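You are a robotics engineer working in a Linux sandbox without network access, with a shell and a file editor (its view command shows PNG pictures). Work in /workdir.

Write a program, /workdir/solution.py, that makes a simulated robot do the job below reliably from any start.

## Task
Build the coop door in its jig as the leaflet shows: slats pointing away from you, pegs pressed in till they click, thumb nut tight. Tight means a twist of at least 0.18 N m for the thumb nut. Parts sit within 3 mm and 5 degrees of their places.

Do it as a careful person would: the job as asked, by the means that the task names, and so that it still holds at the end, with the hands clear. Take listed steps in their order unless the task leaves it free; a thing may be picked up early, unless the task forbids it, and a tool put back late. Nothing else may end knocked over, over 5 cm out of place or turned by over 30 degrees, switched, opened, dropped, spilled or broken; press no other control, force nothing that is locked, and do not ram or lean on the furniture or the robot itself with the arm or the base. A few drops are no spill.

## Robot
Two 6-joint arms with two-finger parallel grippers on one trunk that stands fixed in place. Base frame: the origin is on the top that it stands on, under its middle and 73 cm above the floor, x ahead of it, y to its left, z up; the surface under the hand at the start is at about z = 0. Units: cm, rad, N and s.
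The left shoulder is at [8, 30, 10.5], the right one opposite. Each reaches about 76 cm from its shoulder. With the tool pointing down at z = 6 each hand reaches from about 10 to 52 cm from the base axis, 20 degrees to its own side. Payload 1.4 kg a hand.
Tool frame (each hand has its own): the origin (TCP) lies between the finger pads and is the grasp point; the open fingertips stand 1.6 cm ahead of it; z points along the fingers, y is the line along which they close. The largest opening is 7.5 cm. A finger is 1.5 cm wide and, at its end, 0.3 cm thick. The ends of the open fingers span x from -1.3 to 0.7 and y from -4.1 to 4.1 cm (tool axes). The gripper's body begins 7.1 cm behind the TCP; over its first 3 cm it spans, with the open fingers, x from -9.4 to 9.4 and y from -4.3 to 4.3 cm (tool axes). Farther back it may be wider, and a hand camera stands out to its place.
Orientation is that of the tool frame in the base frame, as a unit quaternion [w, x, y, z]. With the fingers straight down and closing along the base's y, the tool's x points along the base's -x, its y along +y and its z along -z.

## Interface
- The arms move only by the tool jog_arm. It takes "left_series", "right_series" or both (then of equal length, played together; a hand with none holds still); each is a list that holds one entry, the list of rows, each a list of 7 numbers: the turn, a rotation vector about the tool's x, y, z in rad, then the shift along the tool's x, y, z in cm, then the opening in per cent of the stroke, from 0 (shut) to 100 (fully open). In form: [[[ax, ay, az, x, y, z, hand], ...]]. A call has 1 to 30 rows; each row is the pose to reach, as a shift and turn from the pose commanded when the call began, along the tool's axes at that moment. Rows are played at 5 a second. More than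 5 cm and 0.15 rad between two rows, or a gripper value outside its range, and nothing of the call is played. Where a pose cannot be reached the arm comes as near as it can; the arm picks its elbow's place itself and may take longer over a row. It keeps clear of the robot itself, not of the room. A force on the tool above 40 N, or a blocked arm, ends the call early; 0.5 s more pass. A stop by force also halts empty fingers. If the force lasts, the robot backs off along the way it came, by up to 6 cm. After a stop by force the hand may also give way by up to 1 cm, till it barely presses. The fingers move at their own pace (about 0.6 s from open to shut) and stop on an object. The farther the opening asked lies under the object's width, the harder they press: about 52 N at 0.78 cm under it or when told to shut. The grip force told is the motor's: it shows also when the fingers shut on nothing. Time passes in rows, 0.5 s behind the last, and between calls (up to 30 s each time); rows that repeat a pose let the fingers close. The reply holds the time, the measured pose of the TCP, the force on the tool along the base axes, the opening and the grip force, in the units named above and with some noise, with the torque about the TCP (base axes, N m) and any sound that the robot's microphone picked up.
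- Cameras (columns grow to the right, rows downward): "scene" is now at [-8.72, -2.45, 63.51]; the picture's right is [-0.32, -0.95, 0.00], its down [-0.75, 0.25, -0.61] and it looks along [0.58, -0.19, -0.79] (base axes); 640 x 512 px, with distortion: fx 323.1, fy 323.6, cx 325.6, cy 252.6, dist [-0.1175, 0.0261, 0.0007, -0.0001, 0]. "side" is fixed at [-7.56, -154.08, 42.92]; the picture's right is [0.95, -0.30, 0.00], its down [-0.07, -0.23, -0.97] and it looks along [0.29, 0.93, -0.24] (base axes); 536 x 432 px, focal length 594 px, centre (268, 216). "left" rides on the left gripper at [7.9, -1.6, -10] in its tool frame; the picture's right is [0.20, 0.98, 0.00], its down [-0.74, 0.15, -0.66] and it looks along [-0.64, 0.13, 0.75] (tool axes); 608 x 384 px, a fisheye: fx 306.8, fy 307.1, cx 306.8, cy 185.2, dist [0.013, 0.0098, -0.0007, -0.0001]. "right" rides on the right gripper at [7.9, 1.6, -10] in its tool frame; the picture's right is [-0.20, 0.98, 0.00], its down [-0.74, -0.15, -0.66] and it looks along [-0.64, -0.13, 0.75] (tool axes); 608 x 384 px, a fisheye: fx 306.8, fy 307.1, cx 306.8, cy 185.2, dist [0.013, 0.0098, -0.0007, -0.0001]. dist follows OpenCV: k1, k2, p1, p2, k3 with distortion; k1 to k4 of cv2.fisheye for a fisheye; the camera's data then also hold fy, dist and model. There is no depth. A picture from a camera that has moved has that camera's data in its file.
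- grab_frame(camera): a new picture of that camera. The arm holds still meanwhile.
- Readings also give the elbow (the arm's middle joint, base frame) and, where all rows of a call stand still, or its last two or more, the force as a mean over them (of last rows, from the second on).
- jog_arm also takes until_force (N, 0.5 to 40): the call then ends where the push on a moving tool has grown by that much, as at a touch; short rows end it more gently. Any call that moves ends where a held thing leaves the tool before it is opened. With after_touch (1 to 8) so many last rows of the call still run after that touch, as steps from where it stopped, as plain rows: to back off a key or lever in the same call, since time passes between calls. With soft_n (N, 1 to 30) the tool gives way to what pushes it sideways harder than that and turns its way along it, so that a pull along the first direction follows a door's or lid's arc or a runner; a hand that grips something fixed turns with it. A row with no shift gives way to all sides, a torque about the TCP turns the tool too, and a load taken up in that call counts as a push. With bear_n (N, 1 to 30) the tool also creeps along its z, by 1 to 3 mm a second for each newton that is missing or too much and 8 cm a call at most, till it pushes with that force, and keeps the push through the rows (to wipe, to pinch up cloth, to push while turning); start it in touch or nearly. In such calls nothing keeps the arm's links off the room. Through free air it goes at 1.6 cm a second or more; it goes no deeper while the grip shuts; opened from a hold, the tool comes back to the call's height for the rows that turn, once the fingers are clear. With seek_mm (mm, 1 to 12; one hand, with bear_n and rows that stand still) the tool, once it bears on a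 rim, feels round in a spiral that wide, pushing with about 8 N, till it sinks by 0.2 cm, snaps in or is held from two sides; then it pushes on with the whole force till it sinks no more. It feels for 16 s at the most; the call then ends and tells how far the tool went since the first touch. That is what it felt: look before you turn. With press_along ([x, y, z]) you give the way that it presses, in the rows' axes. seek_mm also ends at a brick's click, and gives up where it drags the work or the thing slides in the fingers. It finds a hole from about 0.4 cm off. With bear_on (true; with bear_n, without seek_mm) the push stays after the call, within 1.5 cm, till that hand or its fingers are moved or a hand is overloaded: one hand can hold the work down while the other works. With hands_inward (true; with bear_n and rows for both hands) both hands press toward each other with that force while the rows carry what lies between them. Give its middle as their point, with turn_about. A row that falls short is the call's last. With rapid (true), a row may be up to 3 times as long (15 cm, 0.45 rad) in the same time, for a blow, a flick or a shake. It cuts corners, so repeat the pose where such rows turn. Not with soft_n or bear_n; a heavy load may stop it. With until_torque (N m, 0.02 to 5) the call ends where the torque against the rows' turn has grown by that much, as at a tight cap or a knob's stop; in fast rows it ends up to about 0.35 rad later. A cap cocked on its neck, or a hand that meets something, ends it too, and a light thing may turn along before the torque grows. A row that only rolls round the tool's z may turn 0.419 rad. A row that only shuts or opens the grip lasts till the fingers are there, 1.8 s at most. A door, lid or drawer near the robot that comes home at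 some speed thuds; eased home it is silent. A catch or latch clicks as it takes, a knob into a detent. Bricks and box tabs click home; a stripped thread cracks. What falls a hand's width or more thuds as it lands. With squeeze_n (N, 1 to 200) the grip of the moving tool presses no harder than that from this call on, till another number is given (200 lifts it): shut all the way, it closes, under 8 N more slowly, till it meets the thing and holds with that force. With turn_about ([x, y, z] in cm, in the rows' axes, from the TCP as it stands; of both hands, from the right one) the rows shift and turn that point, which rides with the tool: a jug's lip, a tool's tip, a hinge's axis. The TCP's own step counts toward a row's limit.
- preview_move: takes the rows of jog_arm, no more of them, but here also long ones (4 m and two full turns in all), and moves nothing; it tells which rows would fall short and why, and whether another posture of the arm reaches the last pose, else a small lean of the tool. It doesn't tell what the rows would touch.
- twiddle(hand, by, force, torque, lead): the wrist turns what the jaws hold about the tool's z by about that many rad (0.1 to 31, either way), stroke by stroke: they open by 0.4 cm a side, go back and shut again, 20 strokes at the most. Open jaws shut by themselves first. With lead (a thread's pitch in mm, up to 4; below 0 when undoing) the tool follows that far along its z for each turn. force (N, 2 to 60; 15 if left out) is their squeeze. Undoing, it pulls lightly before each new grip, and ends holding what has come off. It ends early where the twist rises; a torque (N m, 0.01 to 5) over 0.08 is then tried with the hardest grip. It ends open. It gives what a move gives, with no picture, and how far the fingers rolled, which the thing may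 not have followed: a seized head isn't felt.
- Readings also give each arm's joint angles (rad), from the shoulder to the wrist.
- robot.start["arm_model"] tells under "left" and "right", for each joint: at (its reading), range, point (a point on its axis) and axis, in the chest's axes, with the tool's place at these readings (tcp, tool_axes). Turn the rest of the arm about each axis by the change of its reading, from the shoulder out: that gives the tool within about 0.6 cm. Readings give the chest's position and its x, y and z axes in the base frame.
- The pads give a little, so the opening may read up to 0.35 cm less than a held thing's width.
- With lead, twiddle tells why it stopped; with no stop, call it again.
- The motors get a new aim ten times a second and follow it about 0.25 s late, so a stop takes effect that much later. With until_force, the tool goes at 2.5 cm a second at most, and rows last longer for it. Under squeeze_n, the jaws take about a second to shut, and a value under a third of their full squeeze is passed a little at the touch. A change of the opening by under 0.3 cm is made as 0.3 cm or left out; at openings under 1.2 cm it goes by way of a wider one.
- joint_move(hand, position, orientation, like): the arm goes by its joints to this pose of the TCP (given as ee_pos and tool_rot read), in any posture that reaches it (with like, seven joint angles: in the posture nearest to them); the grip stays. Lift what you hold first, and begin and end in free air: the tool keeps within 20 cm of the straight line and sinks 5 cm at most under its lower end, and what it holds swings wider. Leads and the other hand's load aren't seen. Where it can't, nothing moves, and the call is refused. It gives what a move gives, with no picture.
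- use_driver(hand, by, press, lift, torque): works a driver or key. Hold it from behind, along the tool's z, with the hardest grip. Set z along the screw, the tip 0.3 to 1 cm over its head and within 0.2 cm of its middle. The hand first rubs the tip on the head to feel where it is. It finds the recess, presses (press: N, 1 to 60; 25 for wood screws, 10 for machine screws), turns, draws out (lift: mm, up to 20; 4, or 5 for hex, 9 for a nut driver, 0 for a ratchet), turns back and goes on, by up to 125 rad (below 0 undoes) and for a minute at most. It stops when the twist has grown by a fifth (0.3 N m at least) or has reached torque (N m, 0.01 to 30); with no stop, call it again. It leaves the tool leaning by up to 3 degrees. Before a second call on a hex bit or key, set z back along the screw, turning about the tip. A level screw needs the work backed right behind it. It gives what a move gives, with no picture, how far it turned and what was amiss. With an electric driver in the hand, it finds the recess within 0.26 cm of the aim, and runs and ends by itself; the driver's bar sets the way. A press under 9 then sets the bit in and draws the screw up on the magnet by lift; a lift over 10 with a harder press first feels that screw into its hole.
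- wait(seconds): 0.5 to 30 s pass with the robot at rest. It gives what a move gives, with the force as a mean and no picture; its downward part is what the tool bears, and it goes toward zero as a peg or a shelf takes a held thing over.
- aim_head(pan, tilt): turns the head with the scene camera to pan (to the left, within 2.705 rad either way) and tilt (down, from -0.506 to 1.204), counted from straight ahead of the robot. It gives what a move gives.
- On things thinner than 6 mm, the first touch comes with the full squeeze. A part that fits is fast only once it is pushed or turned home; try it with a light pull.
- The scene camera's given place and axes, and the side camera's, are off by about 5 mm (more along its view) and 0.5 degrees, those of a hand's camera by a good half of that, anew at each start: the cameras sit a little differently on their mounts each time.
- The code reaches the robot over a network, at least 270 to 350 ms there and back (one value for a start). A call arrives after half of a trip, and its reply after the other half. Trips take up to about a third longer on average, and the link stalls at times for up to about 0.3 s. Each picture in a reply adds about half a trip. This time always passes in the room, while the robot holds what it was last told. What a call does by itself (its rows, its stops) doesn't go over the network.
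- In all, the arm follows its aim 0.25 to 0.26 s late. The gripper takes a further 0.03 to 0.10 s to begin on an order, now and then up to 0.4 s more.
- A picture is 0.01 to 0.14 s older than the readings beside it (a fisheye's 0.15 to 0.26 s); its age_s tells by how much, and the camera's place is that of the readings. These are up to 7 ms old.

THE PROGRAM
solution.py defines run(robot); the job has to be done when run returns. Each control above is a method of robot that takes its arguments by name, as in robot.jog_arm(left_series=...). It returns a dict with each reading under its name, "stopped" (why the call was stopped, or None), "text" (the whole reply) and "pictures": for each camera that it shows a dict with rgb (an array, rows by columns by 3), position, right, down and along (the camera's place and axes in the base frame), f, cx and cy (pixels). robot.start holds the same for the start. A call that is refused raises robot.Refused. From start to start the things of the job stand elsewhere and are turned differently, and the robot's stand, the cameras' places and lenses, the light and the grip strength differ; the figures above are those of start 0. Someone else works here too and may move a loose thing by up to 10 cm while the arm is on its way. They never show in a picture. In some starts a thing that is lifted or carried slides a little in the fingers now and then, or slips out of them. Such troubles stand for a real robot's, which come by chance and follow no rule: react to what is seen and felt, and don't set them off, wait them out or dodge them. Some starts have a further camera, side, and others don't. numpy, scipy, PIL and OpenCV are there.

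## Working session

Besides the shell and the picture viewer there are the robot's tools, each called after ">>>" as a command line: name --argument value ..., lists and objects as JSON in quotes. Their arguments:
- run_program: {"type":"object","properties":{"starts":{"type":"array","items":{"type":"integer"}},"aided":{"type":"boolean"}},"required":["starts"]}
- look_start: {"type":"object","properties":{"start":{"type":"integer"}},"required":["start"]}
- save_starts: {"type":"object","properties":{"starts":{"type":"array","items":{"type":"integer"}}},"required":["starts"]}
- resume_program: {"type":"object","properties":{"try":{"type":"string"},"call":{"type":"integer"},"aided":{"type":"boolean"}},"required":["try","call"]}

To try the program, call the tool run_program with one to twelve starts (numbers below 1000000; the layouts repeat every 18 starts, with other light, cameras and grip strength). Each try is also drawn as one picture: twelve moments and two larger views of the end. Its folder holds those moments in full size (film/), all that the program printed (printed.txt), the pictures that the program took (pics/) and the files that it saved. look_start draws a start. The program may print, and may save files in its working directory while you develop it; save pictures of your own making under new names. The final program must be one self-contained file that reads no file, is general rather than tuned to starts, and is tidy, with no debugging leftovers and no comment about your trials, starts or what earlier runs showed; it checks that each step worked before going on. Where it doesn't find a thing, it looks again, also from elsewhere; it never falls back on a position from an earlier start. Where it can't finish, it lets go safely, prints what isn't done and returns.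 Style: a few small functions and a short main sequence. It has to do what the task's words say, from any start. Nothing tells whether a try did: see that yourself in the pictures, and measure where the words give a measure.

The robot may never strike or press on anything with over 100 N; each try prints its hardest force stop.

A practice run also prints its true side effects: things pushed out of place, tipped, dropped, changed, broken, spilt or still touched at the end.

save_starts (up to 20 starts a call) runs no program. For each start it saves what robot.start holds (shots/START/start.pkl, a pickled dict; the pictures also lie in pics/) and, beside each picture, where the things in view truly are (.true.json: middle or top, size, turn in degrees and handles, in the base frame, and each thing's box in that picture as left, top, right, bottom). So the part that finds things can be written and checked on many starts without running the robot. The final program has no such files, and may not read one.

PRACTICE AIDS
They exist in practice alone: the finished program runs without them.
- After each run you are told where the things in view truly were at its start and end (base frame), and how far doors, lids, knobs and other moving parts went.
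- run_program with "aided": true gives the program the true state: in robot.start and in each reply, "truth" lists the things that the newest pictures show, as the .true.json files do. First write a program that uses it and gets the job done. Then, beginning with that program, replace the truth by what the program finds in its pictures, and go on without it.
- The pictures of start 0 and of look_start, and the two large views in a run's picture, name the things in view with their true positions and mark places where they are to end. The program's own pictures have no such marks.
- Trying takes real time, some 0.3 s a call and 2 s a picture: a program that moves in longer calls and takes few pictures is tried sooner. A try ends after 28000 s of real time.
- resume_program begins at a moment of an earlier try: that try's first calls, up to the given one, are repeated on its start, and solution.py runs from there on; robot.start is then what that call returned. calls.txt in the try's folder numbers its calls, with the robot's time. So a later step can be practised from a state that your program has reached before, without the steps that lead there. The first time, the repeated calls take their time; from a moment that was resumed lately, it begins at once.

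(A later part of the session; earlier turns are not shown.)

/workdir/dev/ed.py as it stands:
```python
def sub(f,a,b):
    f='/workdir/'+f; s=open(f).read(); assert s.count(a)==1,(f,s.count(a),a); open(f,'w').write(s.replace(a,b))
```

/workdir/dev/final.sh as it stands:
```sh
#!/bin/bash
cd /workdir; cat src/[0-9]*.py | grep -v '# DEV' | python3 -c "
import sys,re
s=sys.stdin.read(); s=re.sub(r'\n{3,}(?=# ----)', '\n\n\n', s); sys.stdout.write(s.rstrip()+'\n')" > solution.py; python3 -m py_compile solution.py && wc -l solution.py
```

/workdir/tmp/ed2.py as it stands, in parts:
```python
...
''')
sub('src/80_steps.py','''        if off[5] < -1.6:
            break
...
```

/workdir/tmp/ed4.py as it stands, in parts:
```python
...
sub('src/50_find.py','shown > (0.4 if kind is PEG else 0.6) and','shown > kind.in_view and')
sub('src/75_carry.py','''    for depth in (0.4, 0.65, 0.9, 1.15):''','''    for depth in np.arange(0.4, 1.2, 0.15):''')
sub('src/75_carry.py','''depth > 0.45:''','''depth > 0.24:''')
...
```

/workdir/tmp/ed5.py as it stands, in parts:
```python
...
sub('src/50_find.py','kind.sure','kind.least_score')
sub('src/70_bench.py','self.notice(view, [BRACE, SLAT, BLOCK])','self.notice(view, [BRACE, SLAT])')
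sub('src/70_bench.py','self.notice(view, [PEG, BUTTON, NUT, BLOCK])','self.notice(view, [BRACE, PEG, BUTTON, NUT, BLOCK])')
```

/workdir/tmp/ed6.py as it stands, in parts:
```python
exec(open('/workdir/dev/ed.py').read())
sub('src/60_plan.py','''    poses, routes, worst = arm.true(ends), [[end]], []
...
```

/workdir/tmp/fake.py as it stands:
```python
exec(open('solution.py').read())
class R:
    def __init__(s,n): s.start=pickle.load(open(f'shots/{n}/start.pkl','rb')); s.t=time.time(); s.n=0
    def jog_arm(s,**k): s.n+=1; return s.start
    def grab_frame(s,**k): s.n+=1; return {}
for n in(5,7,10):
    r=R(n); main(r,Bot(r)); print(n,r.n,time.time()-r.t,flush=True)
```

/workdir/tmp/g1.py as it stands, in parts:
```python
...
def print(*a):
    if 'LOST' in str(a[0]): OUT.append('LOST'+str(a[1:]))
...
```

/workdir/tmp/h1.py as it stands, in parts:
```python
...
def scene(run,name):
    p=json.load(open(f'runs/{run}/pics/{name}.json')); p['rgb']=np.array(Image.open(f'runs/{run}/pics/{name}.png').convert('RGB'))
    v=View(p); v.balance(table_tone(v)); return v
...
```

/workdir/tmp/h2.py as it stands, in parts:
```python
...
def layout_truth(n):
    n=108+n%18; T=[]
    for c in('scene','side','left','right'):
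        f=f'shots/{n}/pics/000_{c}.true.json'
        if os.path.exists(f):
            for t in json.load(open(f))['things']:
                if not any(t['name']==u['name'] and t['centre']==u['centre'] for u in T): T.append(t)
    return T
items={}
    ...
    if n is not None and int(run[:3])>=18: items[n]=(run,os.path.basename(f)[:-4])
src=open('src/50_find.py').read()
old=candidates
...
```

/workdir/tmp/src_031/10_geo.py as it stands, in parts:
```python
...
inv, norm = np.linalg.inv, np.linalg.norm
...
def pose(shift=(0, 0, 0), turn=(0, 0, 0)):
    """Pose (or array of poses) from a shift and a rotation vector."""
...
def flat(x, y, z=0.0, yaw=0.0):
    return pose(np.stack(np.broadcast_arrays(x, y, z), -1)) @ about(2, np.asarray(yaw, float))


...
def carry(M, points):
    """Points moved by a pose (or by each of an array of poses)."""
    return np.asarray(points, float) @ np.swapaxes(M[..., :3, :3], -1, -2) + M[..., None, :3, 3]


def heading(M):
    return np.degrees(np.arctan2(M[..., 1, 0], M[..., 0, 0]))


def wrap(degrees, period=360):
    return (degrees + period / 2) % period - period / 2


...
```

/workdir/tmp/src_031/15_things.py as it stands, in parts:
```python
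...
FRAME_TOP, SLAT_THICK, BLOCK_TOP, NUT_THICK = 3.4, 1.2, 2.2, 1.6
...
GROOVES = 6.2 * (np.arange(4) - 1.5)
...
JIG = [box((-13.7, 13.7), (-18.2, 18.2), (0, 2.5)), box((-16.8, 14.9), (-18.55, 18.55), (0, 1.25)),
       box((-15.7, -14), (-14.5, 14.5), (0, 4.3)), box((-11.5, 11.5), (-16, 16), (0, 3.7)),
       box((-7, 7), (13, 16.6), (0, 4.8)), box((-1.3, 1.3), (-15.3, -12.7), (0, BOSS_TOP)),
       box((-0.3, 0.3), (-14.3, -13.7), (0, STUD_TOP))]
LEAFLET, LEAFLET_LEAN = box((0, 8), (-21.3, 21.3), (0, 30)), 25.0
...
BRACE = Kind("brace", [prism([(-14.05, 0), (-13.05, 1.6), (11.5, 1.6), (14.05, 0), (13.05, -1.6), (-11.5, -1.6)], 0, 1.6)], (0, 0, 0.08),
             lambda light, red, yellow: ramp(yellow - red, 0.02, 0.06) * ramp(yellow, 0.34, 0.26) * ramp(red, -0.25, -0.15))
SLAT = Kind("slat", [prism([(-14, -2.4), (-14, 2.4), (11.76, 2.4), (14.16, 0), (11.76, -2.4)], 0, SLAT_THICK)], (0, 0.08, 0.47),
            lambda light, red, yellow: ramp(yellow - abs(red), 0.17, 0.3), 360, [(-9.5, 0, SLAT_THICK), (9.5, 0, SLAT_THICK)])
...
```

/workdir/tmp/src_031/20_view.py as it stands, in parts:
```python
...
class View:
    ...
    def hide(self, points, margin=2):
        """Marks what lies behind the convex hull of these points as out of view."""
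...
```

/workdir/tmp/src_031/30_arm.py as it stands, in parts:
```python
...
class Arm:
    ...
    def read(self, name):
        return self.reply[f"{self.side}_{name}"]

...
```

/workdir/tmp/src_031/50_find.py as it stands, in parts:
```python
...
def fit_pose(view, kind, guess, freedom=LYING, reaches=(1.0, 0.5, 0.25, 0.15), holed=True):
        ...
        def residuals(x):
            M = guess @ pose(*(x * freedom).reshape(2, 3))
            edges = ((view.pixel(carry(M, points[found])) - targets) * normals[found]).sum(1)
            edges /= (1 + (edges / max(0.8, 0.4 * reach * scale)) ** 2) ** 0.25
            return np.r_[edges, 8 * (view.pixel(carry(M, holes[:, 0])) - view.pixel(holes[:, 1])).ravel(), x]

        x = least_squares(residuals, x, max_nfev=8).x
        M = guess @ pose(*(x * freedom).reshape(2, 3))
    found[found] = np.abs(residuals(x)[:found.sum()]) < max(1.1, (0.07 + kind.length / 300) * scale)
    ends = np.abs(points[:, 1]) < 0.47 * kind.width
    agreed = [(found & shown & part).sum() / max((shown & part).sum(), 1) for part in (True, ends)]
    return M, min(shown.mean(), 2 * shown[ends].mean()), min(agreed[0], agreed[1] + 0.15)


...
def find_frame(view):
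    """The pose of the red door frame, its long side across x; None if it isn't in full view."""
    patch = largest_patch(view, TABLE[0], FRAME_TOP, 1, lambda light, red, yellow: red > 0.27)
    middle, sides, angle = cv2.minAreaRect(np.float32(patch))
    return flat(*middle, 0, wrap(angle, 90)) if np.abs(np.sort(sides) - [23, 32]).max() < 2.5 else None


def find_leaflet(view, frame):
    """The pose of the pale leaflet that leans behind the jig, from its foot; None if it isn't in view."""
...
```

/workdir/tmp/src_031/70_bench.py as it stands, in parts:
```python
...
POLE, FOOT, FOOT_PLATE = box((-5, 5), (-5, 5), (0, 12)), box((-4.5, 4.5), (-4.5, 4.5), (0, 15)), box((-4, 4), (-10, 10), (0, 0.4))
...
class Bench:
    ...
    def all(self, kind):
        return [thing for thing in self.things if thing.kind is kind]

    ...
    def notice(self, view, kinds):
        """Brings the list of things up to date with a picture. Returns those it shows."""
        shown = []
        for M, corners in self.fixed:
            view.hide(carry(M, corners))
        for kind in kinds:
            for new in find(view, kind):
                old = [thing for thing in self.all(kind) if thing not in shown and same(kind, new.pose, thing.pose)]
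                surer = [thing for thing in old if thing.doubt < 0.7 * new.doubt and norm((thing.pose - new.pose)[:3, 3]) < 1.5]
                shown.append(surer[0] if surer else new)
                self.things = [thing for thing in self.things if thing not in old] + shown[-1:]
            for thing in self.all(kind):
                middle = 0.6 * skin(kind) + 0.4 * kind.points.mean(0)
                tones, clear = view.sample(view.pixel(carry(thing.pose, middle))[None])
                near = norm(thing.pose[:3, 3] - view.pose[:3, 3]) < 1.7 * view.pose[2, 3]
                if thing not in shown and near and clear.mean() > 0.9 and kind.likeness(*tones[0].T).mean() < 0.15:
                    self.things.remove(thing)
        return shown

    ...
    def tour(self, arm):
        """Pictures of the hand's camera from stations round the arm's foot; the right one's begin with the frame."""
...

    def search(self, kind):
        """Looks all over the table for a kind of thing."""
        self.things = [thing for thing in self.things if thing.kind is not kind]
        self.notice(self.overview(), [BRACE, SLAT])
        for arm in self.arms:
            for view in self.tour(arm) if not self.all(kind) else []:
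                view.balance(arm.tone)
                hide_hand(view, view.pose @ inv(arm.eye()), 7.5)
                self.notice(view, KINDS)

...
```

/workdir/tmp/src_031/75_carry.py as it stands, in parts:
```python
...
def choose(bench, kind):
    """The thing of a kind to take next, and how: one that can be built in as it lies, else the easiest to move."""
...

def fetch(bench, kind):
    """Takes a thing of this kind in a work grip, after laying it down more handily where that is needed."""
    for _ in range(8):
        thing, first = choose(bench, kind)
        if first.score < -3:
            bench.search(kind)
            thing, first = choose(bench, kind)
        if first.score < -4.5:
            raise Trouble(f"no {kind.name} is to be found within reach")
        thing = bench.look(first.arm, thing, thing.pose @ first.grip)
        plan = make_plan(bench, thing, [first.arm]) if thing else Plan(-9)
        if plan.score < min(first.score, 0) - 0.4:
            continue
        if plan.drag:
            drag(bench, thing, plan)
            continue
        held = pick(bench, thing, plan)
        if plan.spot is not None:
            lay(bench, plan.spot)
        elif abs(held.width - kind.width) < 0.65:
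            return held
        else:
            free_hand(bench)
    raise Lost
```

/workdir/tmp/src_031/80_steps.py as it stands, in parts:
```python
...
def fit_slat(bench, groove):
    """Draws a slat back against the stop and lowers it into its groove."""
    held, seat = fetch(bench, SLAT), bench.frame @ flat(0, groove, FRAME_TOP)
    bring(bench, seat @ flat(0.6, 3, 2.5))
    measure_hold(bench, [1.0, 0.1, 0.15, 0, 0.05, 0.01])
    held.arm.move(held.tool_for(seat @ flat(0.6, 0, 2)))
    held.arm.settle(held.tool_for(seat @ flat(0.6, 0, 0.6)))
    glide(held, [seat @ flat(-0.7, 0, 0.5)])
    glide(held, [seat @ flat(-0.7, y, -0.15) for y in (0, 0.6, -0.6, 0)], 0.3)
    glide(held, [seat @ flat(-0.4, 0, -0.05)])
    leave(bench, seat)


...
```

View /workdir/tmp/a.png

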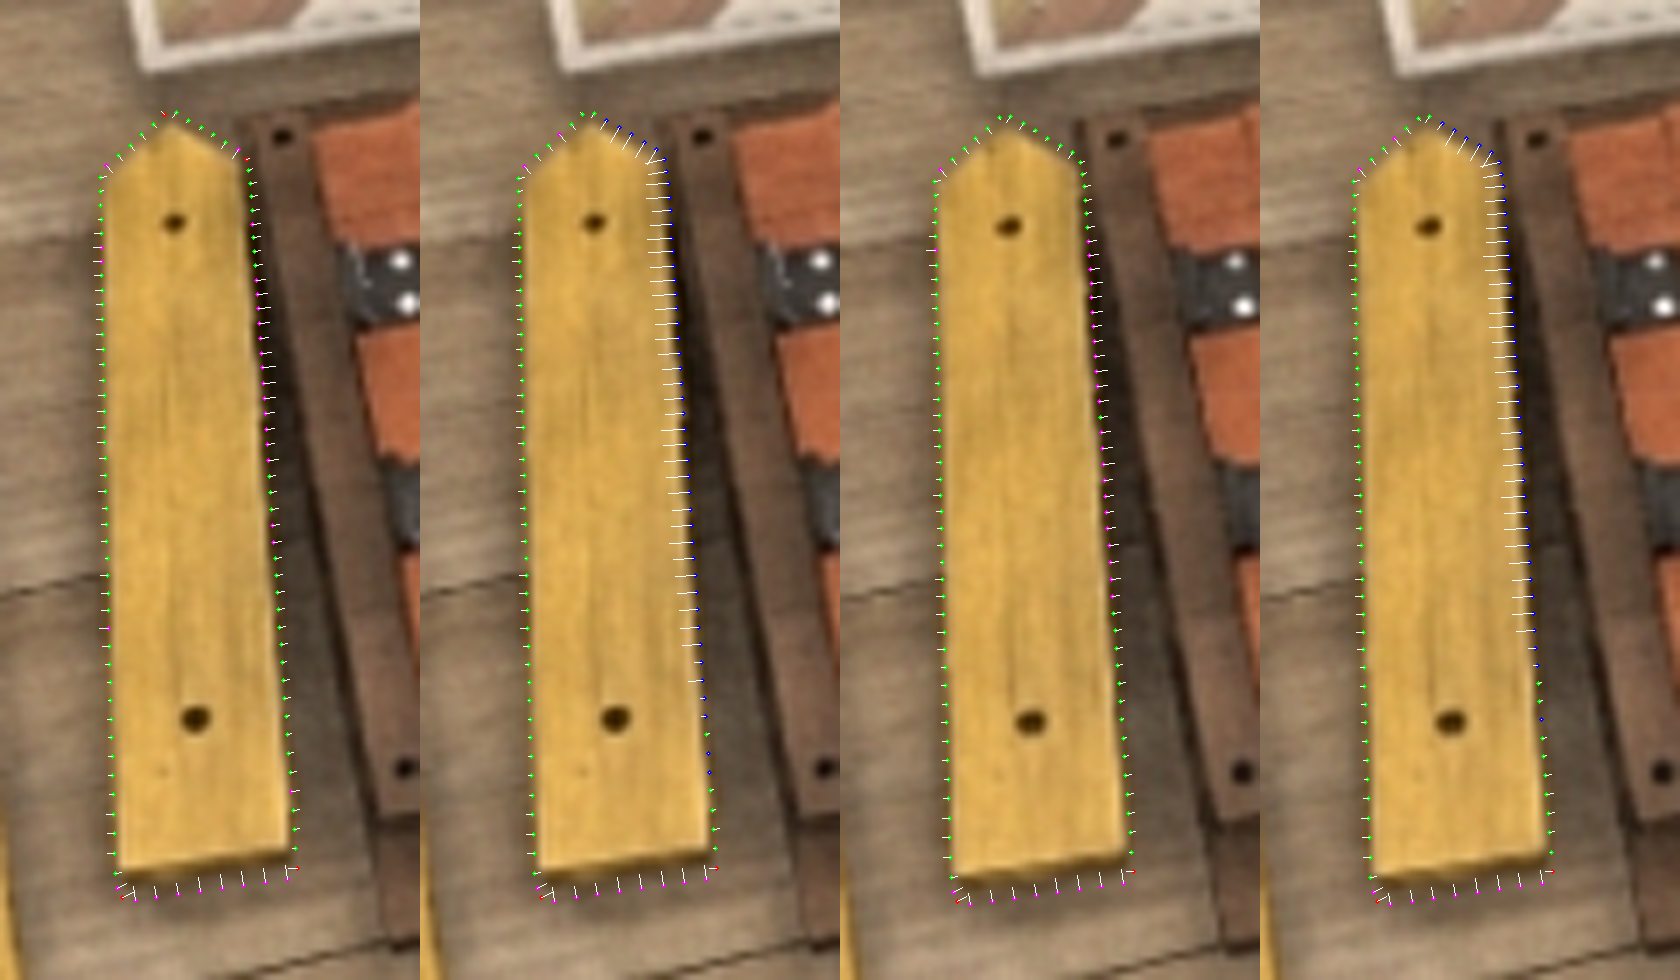

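```bash
cd /workdir && export OMP_NUM_THREADS=1 && cat dev/ed.py && python3 - <<'E'
exec(open('dev/ed.py').read())
sub('src/50_find.py',"< max(1.1, (0.07 + kind.length / 300) * scale)","< max(1.1 if view.fisheye else 2.2, (0.07 + kind.length / 300) * scale)")
sub('src/70_bench.py',"""        for M, corners in self.fixed:
            view.hide(carry(M, corners))
""","""        for corners in [carry(*solid) for solid in self.fixed]:
            if view.fisheye or corners[:, 2].max() > FRAME_TOP:      # the head looks over the jig's low rim
                view.hide(corners)
""")
sub('src/70_bench.py','''    def search(self, kind):
        """Looks all over the table for a kind of thing."""''','''    def search(self, kind, count):
        """Looks all over the table for so many things of a kind."""''')
sub('src/70_bench.py',"self.tour(arm) if not self.all(kind) else []","self.tour(arm) if len(self.all(kind)) < count else []")
sub('src/75_carry.py','''def fetch(bench, kind):
    """Takes a thing of this kind in a work grip, after laying it down more handily where that is needed."""
    for _ in range(8):
        thing, first = choose(bench, kind)
        if first.score < -3:
            bench.search(kind)
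''','''def fetch(bench, kind, count=1):
    """Takes a thing of this kind in a work grip, after laying it down more handily where that is needed.

    It first makes sure where 'count' of them lie, so that none is laid on another.
    """
    for _ in range(8):
        thing, first = choose(bench, kind)
        if first.score < -3 or len(bench.all(kind)) < count:
            bench.search(kind, count)
            count = min(count, len(bench.all(kind)))
''')
sub('src/80_steps.py',"held, seat = fetch(bench, SLAT), bench","held, seat = fetch(bench, SLAT, np.sum(GROOVES >= groove)), bench")
E
cat > tmp/h4.py <<'E'
exec(open('/workdir/tmp/h2.py').read().rsplit('src=open',1)[0])
items[1014]=None; items[1014-900+18*100]=('035_start114','005_scene'); del items[1014]
class B(Bench):
    def __init__(s): s.things=[]
for n,(run,name) in sorted(items.items())[int(sys.argv[1])::2]:
    T=layout_truth(n); v=scene(run,name); F=find_frame(v); L=find_leaflet(v,F); b=B()
    b.fixed=[(flat(0,0),POLE)]+[(flat(8,y),p) for y in (30,-30) for p in (FOOT,FOOT_PLATE)]+[(F,p) for p in JIG]+[(L,LEAFLET)]; b.notice(v,[BRACE,SLAT]); s=''
    for kind in (SLAT,BRACE):
        got=b.all(kind); tr=[t for t in T if kind.name in t['name']]
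        ok=[any(norm(g.pose[:2,3]-t['centre'][:2])<2.6 and (kind is BRACE or abs(wrap(heading(g.pose)-t['yaw']-90))<6) for t in tr) for g in got]
        s+=' %d/%d%s'%(sum(ok),len(tr),'' if all(ok) else ' FALSE'+str([(g.pose[:2,3].round(1),round(heading(g.pose))) for g,o in zip(got,ok) if not o]))
        if kind is SLAT: s+=' %.2f'%min((norm(g.pose[:3,3]-v.pose[:3,3])/g.doubt)**(1/3) for g in got)
    print(n,s,flush=True)
E
(python3 tmp/h4.py 0 > tmp/h2_0.txt 2>&1 & python3 tmp/h4.py 1 > tmp/h2_1.txt 2>&1; wait); cat tmp/h2_?.txt | sort -n | paste - - - -
```

```text
def sub(f,a,b):
    f='/workdir/'+f; s=open(f).read(); assert s.count(a)==1,(f,s.count(a),a); open(f,'w').write(s.replace(a,b))
1  4/4 0.93 1/1	2  4/4 0.94 1/1	5  4/4 0.96 1/1	7  4/4 0.93 0/1 FALSE[(array([ 44.8, -43.9]), -177)]
9  4/4 0.91 1/1	16  4/4 0.94 1/1	18  4/4 0.93 0/1 FALSE[(array([ 40.9, -41.6]), -180)]	20  4/4 0.94 1/1
21  4/4 0.93 0/1	22  4/4 0.95 0/1	24  4/4 0.94 1/1	25  4/4 0.94 1/1
26  4/4 0.95 1/1	28  4/4 0.91 0/1	29  4/4 0.93 0/1	32  4/4 0.95 1/1
34  4/4 0.95 1/1	35  4/4 0.92 1/1	36  4/4 0.91 0/1	37  4/4 0.94 1/1
40  4/4 0.95 1/1	41  4/4 0.94 0/1	42  4/4 0.94 1/1	45  4/4 0.93 1/1
46  4/4 0.92 0/1	48  4/4 0.93 1/1	49  4/4 0.94 1/1	51  4/4 0.93 0/1
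104  4/4 0.95 1/1	114  4/4 0.92 1/1	129  4/4 0.94 0/1	136  4/4 0.94 0/1 FALSE[(array([ 62.2, -63.8]), 88)]
138  4/4 0.95 0/1	139  4/4 0.94 1/1	141  4/4 0.94 0/1	142  4/4 0.93 1/1
143  4/4 0.94 1/1	144  4/4 0.95 1/1	145  4/4 0.95 1/1	200  4/4 0.96 1/1
201  4/4 0.95 1/1	202  4/4 0.93 0/1	203  4/4 0.93 0/1	204  4/4 0.95 1/1
205  4/4 0.94 0/1	206  4/4 0.93 1/1	207  4/4 0.93 1/1	208  4/4 0.92 1/1
209  4/4 0.95 0/1	210  4/4 0.95 1/1	211  4/4 0.94 1/1	1914  3/4 FALSE[(array([29.4, 31. ]), 168)] 0.92 1/1
```

```bash
cd /workdir && export OMP_NUM_THREADS=1 && python3 - <<'E'
exec(open('dev/ed.py').read())
sub('src/50_find.py',"< max(1.1 if view.fisheye else 2.2, (0.07","< max(1.1, (0.07")
E
(python3 tmp/h4.py 0 > tmp/h2_0.txt 2>&1 & python3 tmp/h4.py 1 > tmp/h2_1.txt 2>&1; wait); cat tmp/h2_?.txt | sort -n | paste - - - - - -; python3 dev/replay.py 114 035_start114 170 2>&1 | grep -v glide
```

```text
1  4/4 0.93 1/1	2  4/4 0.94 1/1	5  4/4 0.86 1/1	7  4/4 0.93 0/1	9  4/4 0.91 1/1	16  4/4 0.94 1/1
18  4/4 0.93 0/1	20  4/4 0.94 1/1	21  4/4 0.93 0/1	22  4/4 0.95 0/1	24  4/4 0.89 1/1	25  4/4 0.94 1/1
26  4/4 0.94 1/1	28  4/4 0.91 0/1	29  4/4 0.93 0/1	32  4/4 0.95 1/1	34  4/4 0.91 1/1	35  4/4 0.92 1/1
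36  4/4 0.91 0/1	37  4/4 0.94 1/1	40  4/4 0.95 1/1	41  4/4 0.94 0/1	42  4/4 0.92 1/1	45  4/4 0.93 1/1
46  4/4 0.92 0/1	48  4/4 0.93 0/1	49  4/4 0.94 1/1	51  4/4 0.93 0/1	104  4/4 0.95 0/1	114  4/4 0.80 1/1
129  4/4 0.94 0/1	136  4/4 0.93 0/1	138  4/4 0.95 0/1	139  4/4 0.94 1/1	141  4/4 0.89 0/1	142  4/4 0.93 1/1
143  4/4 0.89 1/1	144  4/4 0.95 0/1	145  4/4 0.95 1/1	200  4/4 0.96 1/1	201  4/4 0.95 1/1	202  4/4 0.93 0/1
203  4/4 0.92 0/1	204  4/4 0.93 1/1	205  4/4 0.94 0/1	206  4/4 0.93 1/1	207  4/4 0.93 1/1	208  4/4 0.92 0/1
209  4/4 0.95 0/1	210  4/4 0.95 1/1	211  4/4 0.94 1/1	1914  4/4 0.79 1/1		
STEP survey
   notice 005_scene ['(29.7 12.2 -177)', '(43.4 19.8 2)', '(30.9 30.6 -11)', '(37.0 3.0 -5)'] | (29.7 12.2 -177)96 (43.4 19.8 2)108 (30.9 30.6 -11)123 (37.0 3.0 -5)158
   calib left 55 8 8 [0.24 0.41] [ 0.04 -0.01  0.39  1.47  0.35  0.47] [ 0.04 -0.3  -0.5 ]
   notice 036_left ['(43.5 19.8 2)'] | (29.7 12.2 -177)96 (30.9 30.6 -11)123 (37.0 3.0 -5)158 (43.5 19.8 2)36
   notice 036_left ['(29.6 12.1 -177)', '(43.5 20.0 2)'] | (30.9 30.6 -11)123 (37.0 3.0 -5)158 (29.6 12.1 -177)33 (43.5 20.0 2)45
   notice 036_left ['(30.8 31.1 -12)', '(43.4 19.9 2)'] | (37.0 3.0 -5)158 (29.6 12.1 -177)33 (30.8 31.1 -12)28 (43.4 19.9 2)40
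   notice 036_left [] | (37.0 3.0 -5)158 (29.6 12.1 -177)33 (30.8 31.1 -12)28 (43.4 19.9 2)40
   notice 036_left [] | (37.0 3.0 -5)158 (29.6 12.1 -177)33 (30.8 31.1 -12)28 (43.4 19.9 2)40
   notice 036_left ['(29.6 12.1 -177)', '(43.4 19.9 2)'] | (37.0 3.0 -5)158 (30.8 31.1 -12)28 (29.6 12.1 -177)35 (43.4 19.9 2)51
   notice 036_left ['(43.4 19.9 2)'] | (37.0 3.0 -5)158 (30.8 31.1 -12)28 (29.6 12.1 -177)35 (43.4 19.9 2)29
   notice 036_left ['(30.8 31.1 -12)'] | (37.0 3.0 -5)158 (29.6 12.1 -177)35 (43.4 19.9 2)29 (30.8 31.1 -12)34
   notice 036_left ['(43.4 19.9 2)'] | (37.0 3.0 -5)158 (29.6 12.1 -177)35 (30.8 31.1 -12)34 (43.4 19.9 2)28
   notice 036_left ['(43.4 19.9 2)'] | (37.0 3.0 -5)158 (29.6 12.1 -177)35 (30.8 31.1 -12)34 (43.4 19.9 2)28
   calib right 130 8 8 [0.32 0.68] [-0.06  0.35 -0.66  1.29 -0.3   1.16] [-1.    0.92 -0.37]
STEP brace
   choose (52.3 -46.9 8)53 -> (52.3 -46.9 8) score 1.00 right open 5.5 spot None drag False
   notice 120_right [] | (37.0 3.0 -5)158 (29.6 12.1 -177)35 (30.8 31.1 -12)34 (43.4 19.9 2)28
   pick score 1.00 right open 5.5 spot None drag False
   take brace [ 52.18 -47.07   0.  ] 8 off [ 0. -0. -0.] width 3.1
   hold brace shown 0.44 agreed 0.98 [-0.    0.06  0.08 -0.07  0.03  0.17]
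   inspect brace ['0.92', '0.65'] [ 0.    0.   -0.1   0.1   0.03  0.  ]
STEP slat 1
   choose (37.0 3.0 -5)158 (29.6 12.1 -177)35 (30.8 31.1 -12)34 (43.4 19.9 2)28 -> (29.6 12.1 -177) score 0.94 left open 7.1 spot (17.1 11.5 60) drag False
   notice 147_left ['(43.5 19.9 2)', '(29.6 12.1 -177)'] | (37.0 3.0 -5)158 (30.8 31.1 -12)34 (43.5 19.9 2)29 (29.6 12.1 -177)38
   pick score 0.93 left open 7.1 spot (17.1 11.5 60) drag False
   take slat [29.64 12.08  0.  ] -177 off [ 0.  0. -0.] width 4.7
   hold slat shown 0.44 agreed 1.00 [ 0.   -0.11 -0.08  0.18 -0.03  0.02]
   choose (37.0 3.0 -5)158 (30.8 31.1 -12)34 (43.5 19.9 2)29 (17.1 11.5 60)999 -> (17.1 11.5 60) score 1.00 right open 7.1 spot None drag False
   notice 163_right ['(43.1 21.4 2)'] | (37.0 3.0 -5)158 (30.8 31.1 -12)34 (43.1 21.4 2)43
   choose (37.0 3.0 -5)158 (30.8 31.1 -12)34 (43.1 21.4 2)43 -> (43.1 21.4 2) score 0.81 left open 7.5 spot (17.1 11.5 60) drag False
end /workdir/runs/035_start114/pics/168_left.png scene
```

```bash
cd /workdir && export OMP_NUM_THREADS=1 && dev/final.sh && diff tmp/solution_031.py solution.py; cp solution.py tmp/solution_037.py; cp -r src tmp/src_037; timeout 300 python3 tmp/g1.py 114 2>&1 | cut -c1-400
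```

```text
1549 solution.py
990,991c990,992
<         for M, corners in self.fixed:
<             view.hide(carry(M, corners))
---
>         for corners in [carry(*solid) for solid in self.fixed]:
>             if view.fisheye or corners[:, 2].max() > FRAME_TOP:      # the head looks over the jig's low rim
>                 view.hide(corners)
1060,1061c1061,1062
<     def search(self, kind):
<         """Looks all over the table for a kind of thing."""
---
>     def search(self, kind, count):
>         """Looks all over the table for so many things of a kind."""
1065c1066
<             for view in self.tour(arm) if not self.all(kind) else []:
---
>             for view in self.tour(arm) if len(self.all(kind)) < count else []:
1251,1252c1252,1256
< def fetch(bench, kind):
<     """Takes a thing of this kind in a work grip, after laying it down more handily where that is needed."""
---
> def fetch(bench, kind, count=1):
>     """Takes a thing of this kind in a work grip, after laying it down more handily where that is needed.
> 
>     It first makes sure where 'count' of them lie, so that none is laid on another.
>     """
1255,1256c1259,1261
<         if first.score < -3:
<             bench.search(kind)
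---
>         if first.score < -3 or len(bench.all(kind)) < count:
>             bench.search(kind, count)
>             count = min(count, len(bench.all(kind)))
1360c1365
<     held, seat = fetch(bench, SLAT), bench.frame @ flat(0, groove, FRAME_TOP)
---
>     held, seat = fetch(bench, SLAT, np.sum(GROOVES >= groove)), bench.frame @ flat(0, groove, FRAME_TOP)
114 407 58s br1.0 sl0.3 slL1.0 sl1.0 slL0.9 sl1.0 slL0.9 sl1.0 pe0.8 peR0.9 pe1.0 peR0.9 pe0.9 peR0.8 pe0.8 peR0.8 pe0.8 peR0.8 pe0.9 peR0.6 pe0.9 peR0.7 pe0.8 tu0.8 th1.0 
    5/18 3/13 3/10 3/10 1/6 3/10 1/5 3/10 3/12 1/5 3/13 3/14 3/14 1/6 3/13 3/8 1/10 3/8 3/14 3/8 5/20 1/5 3/15 3/11 3/13
```

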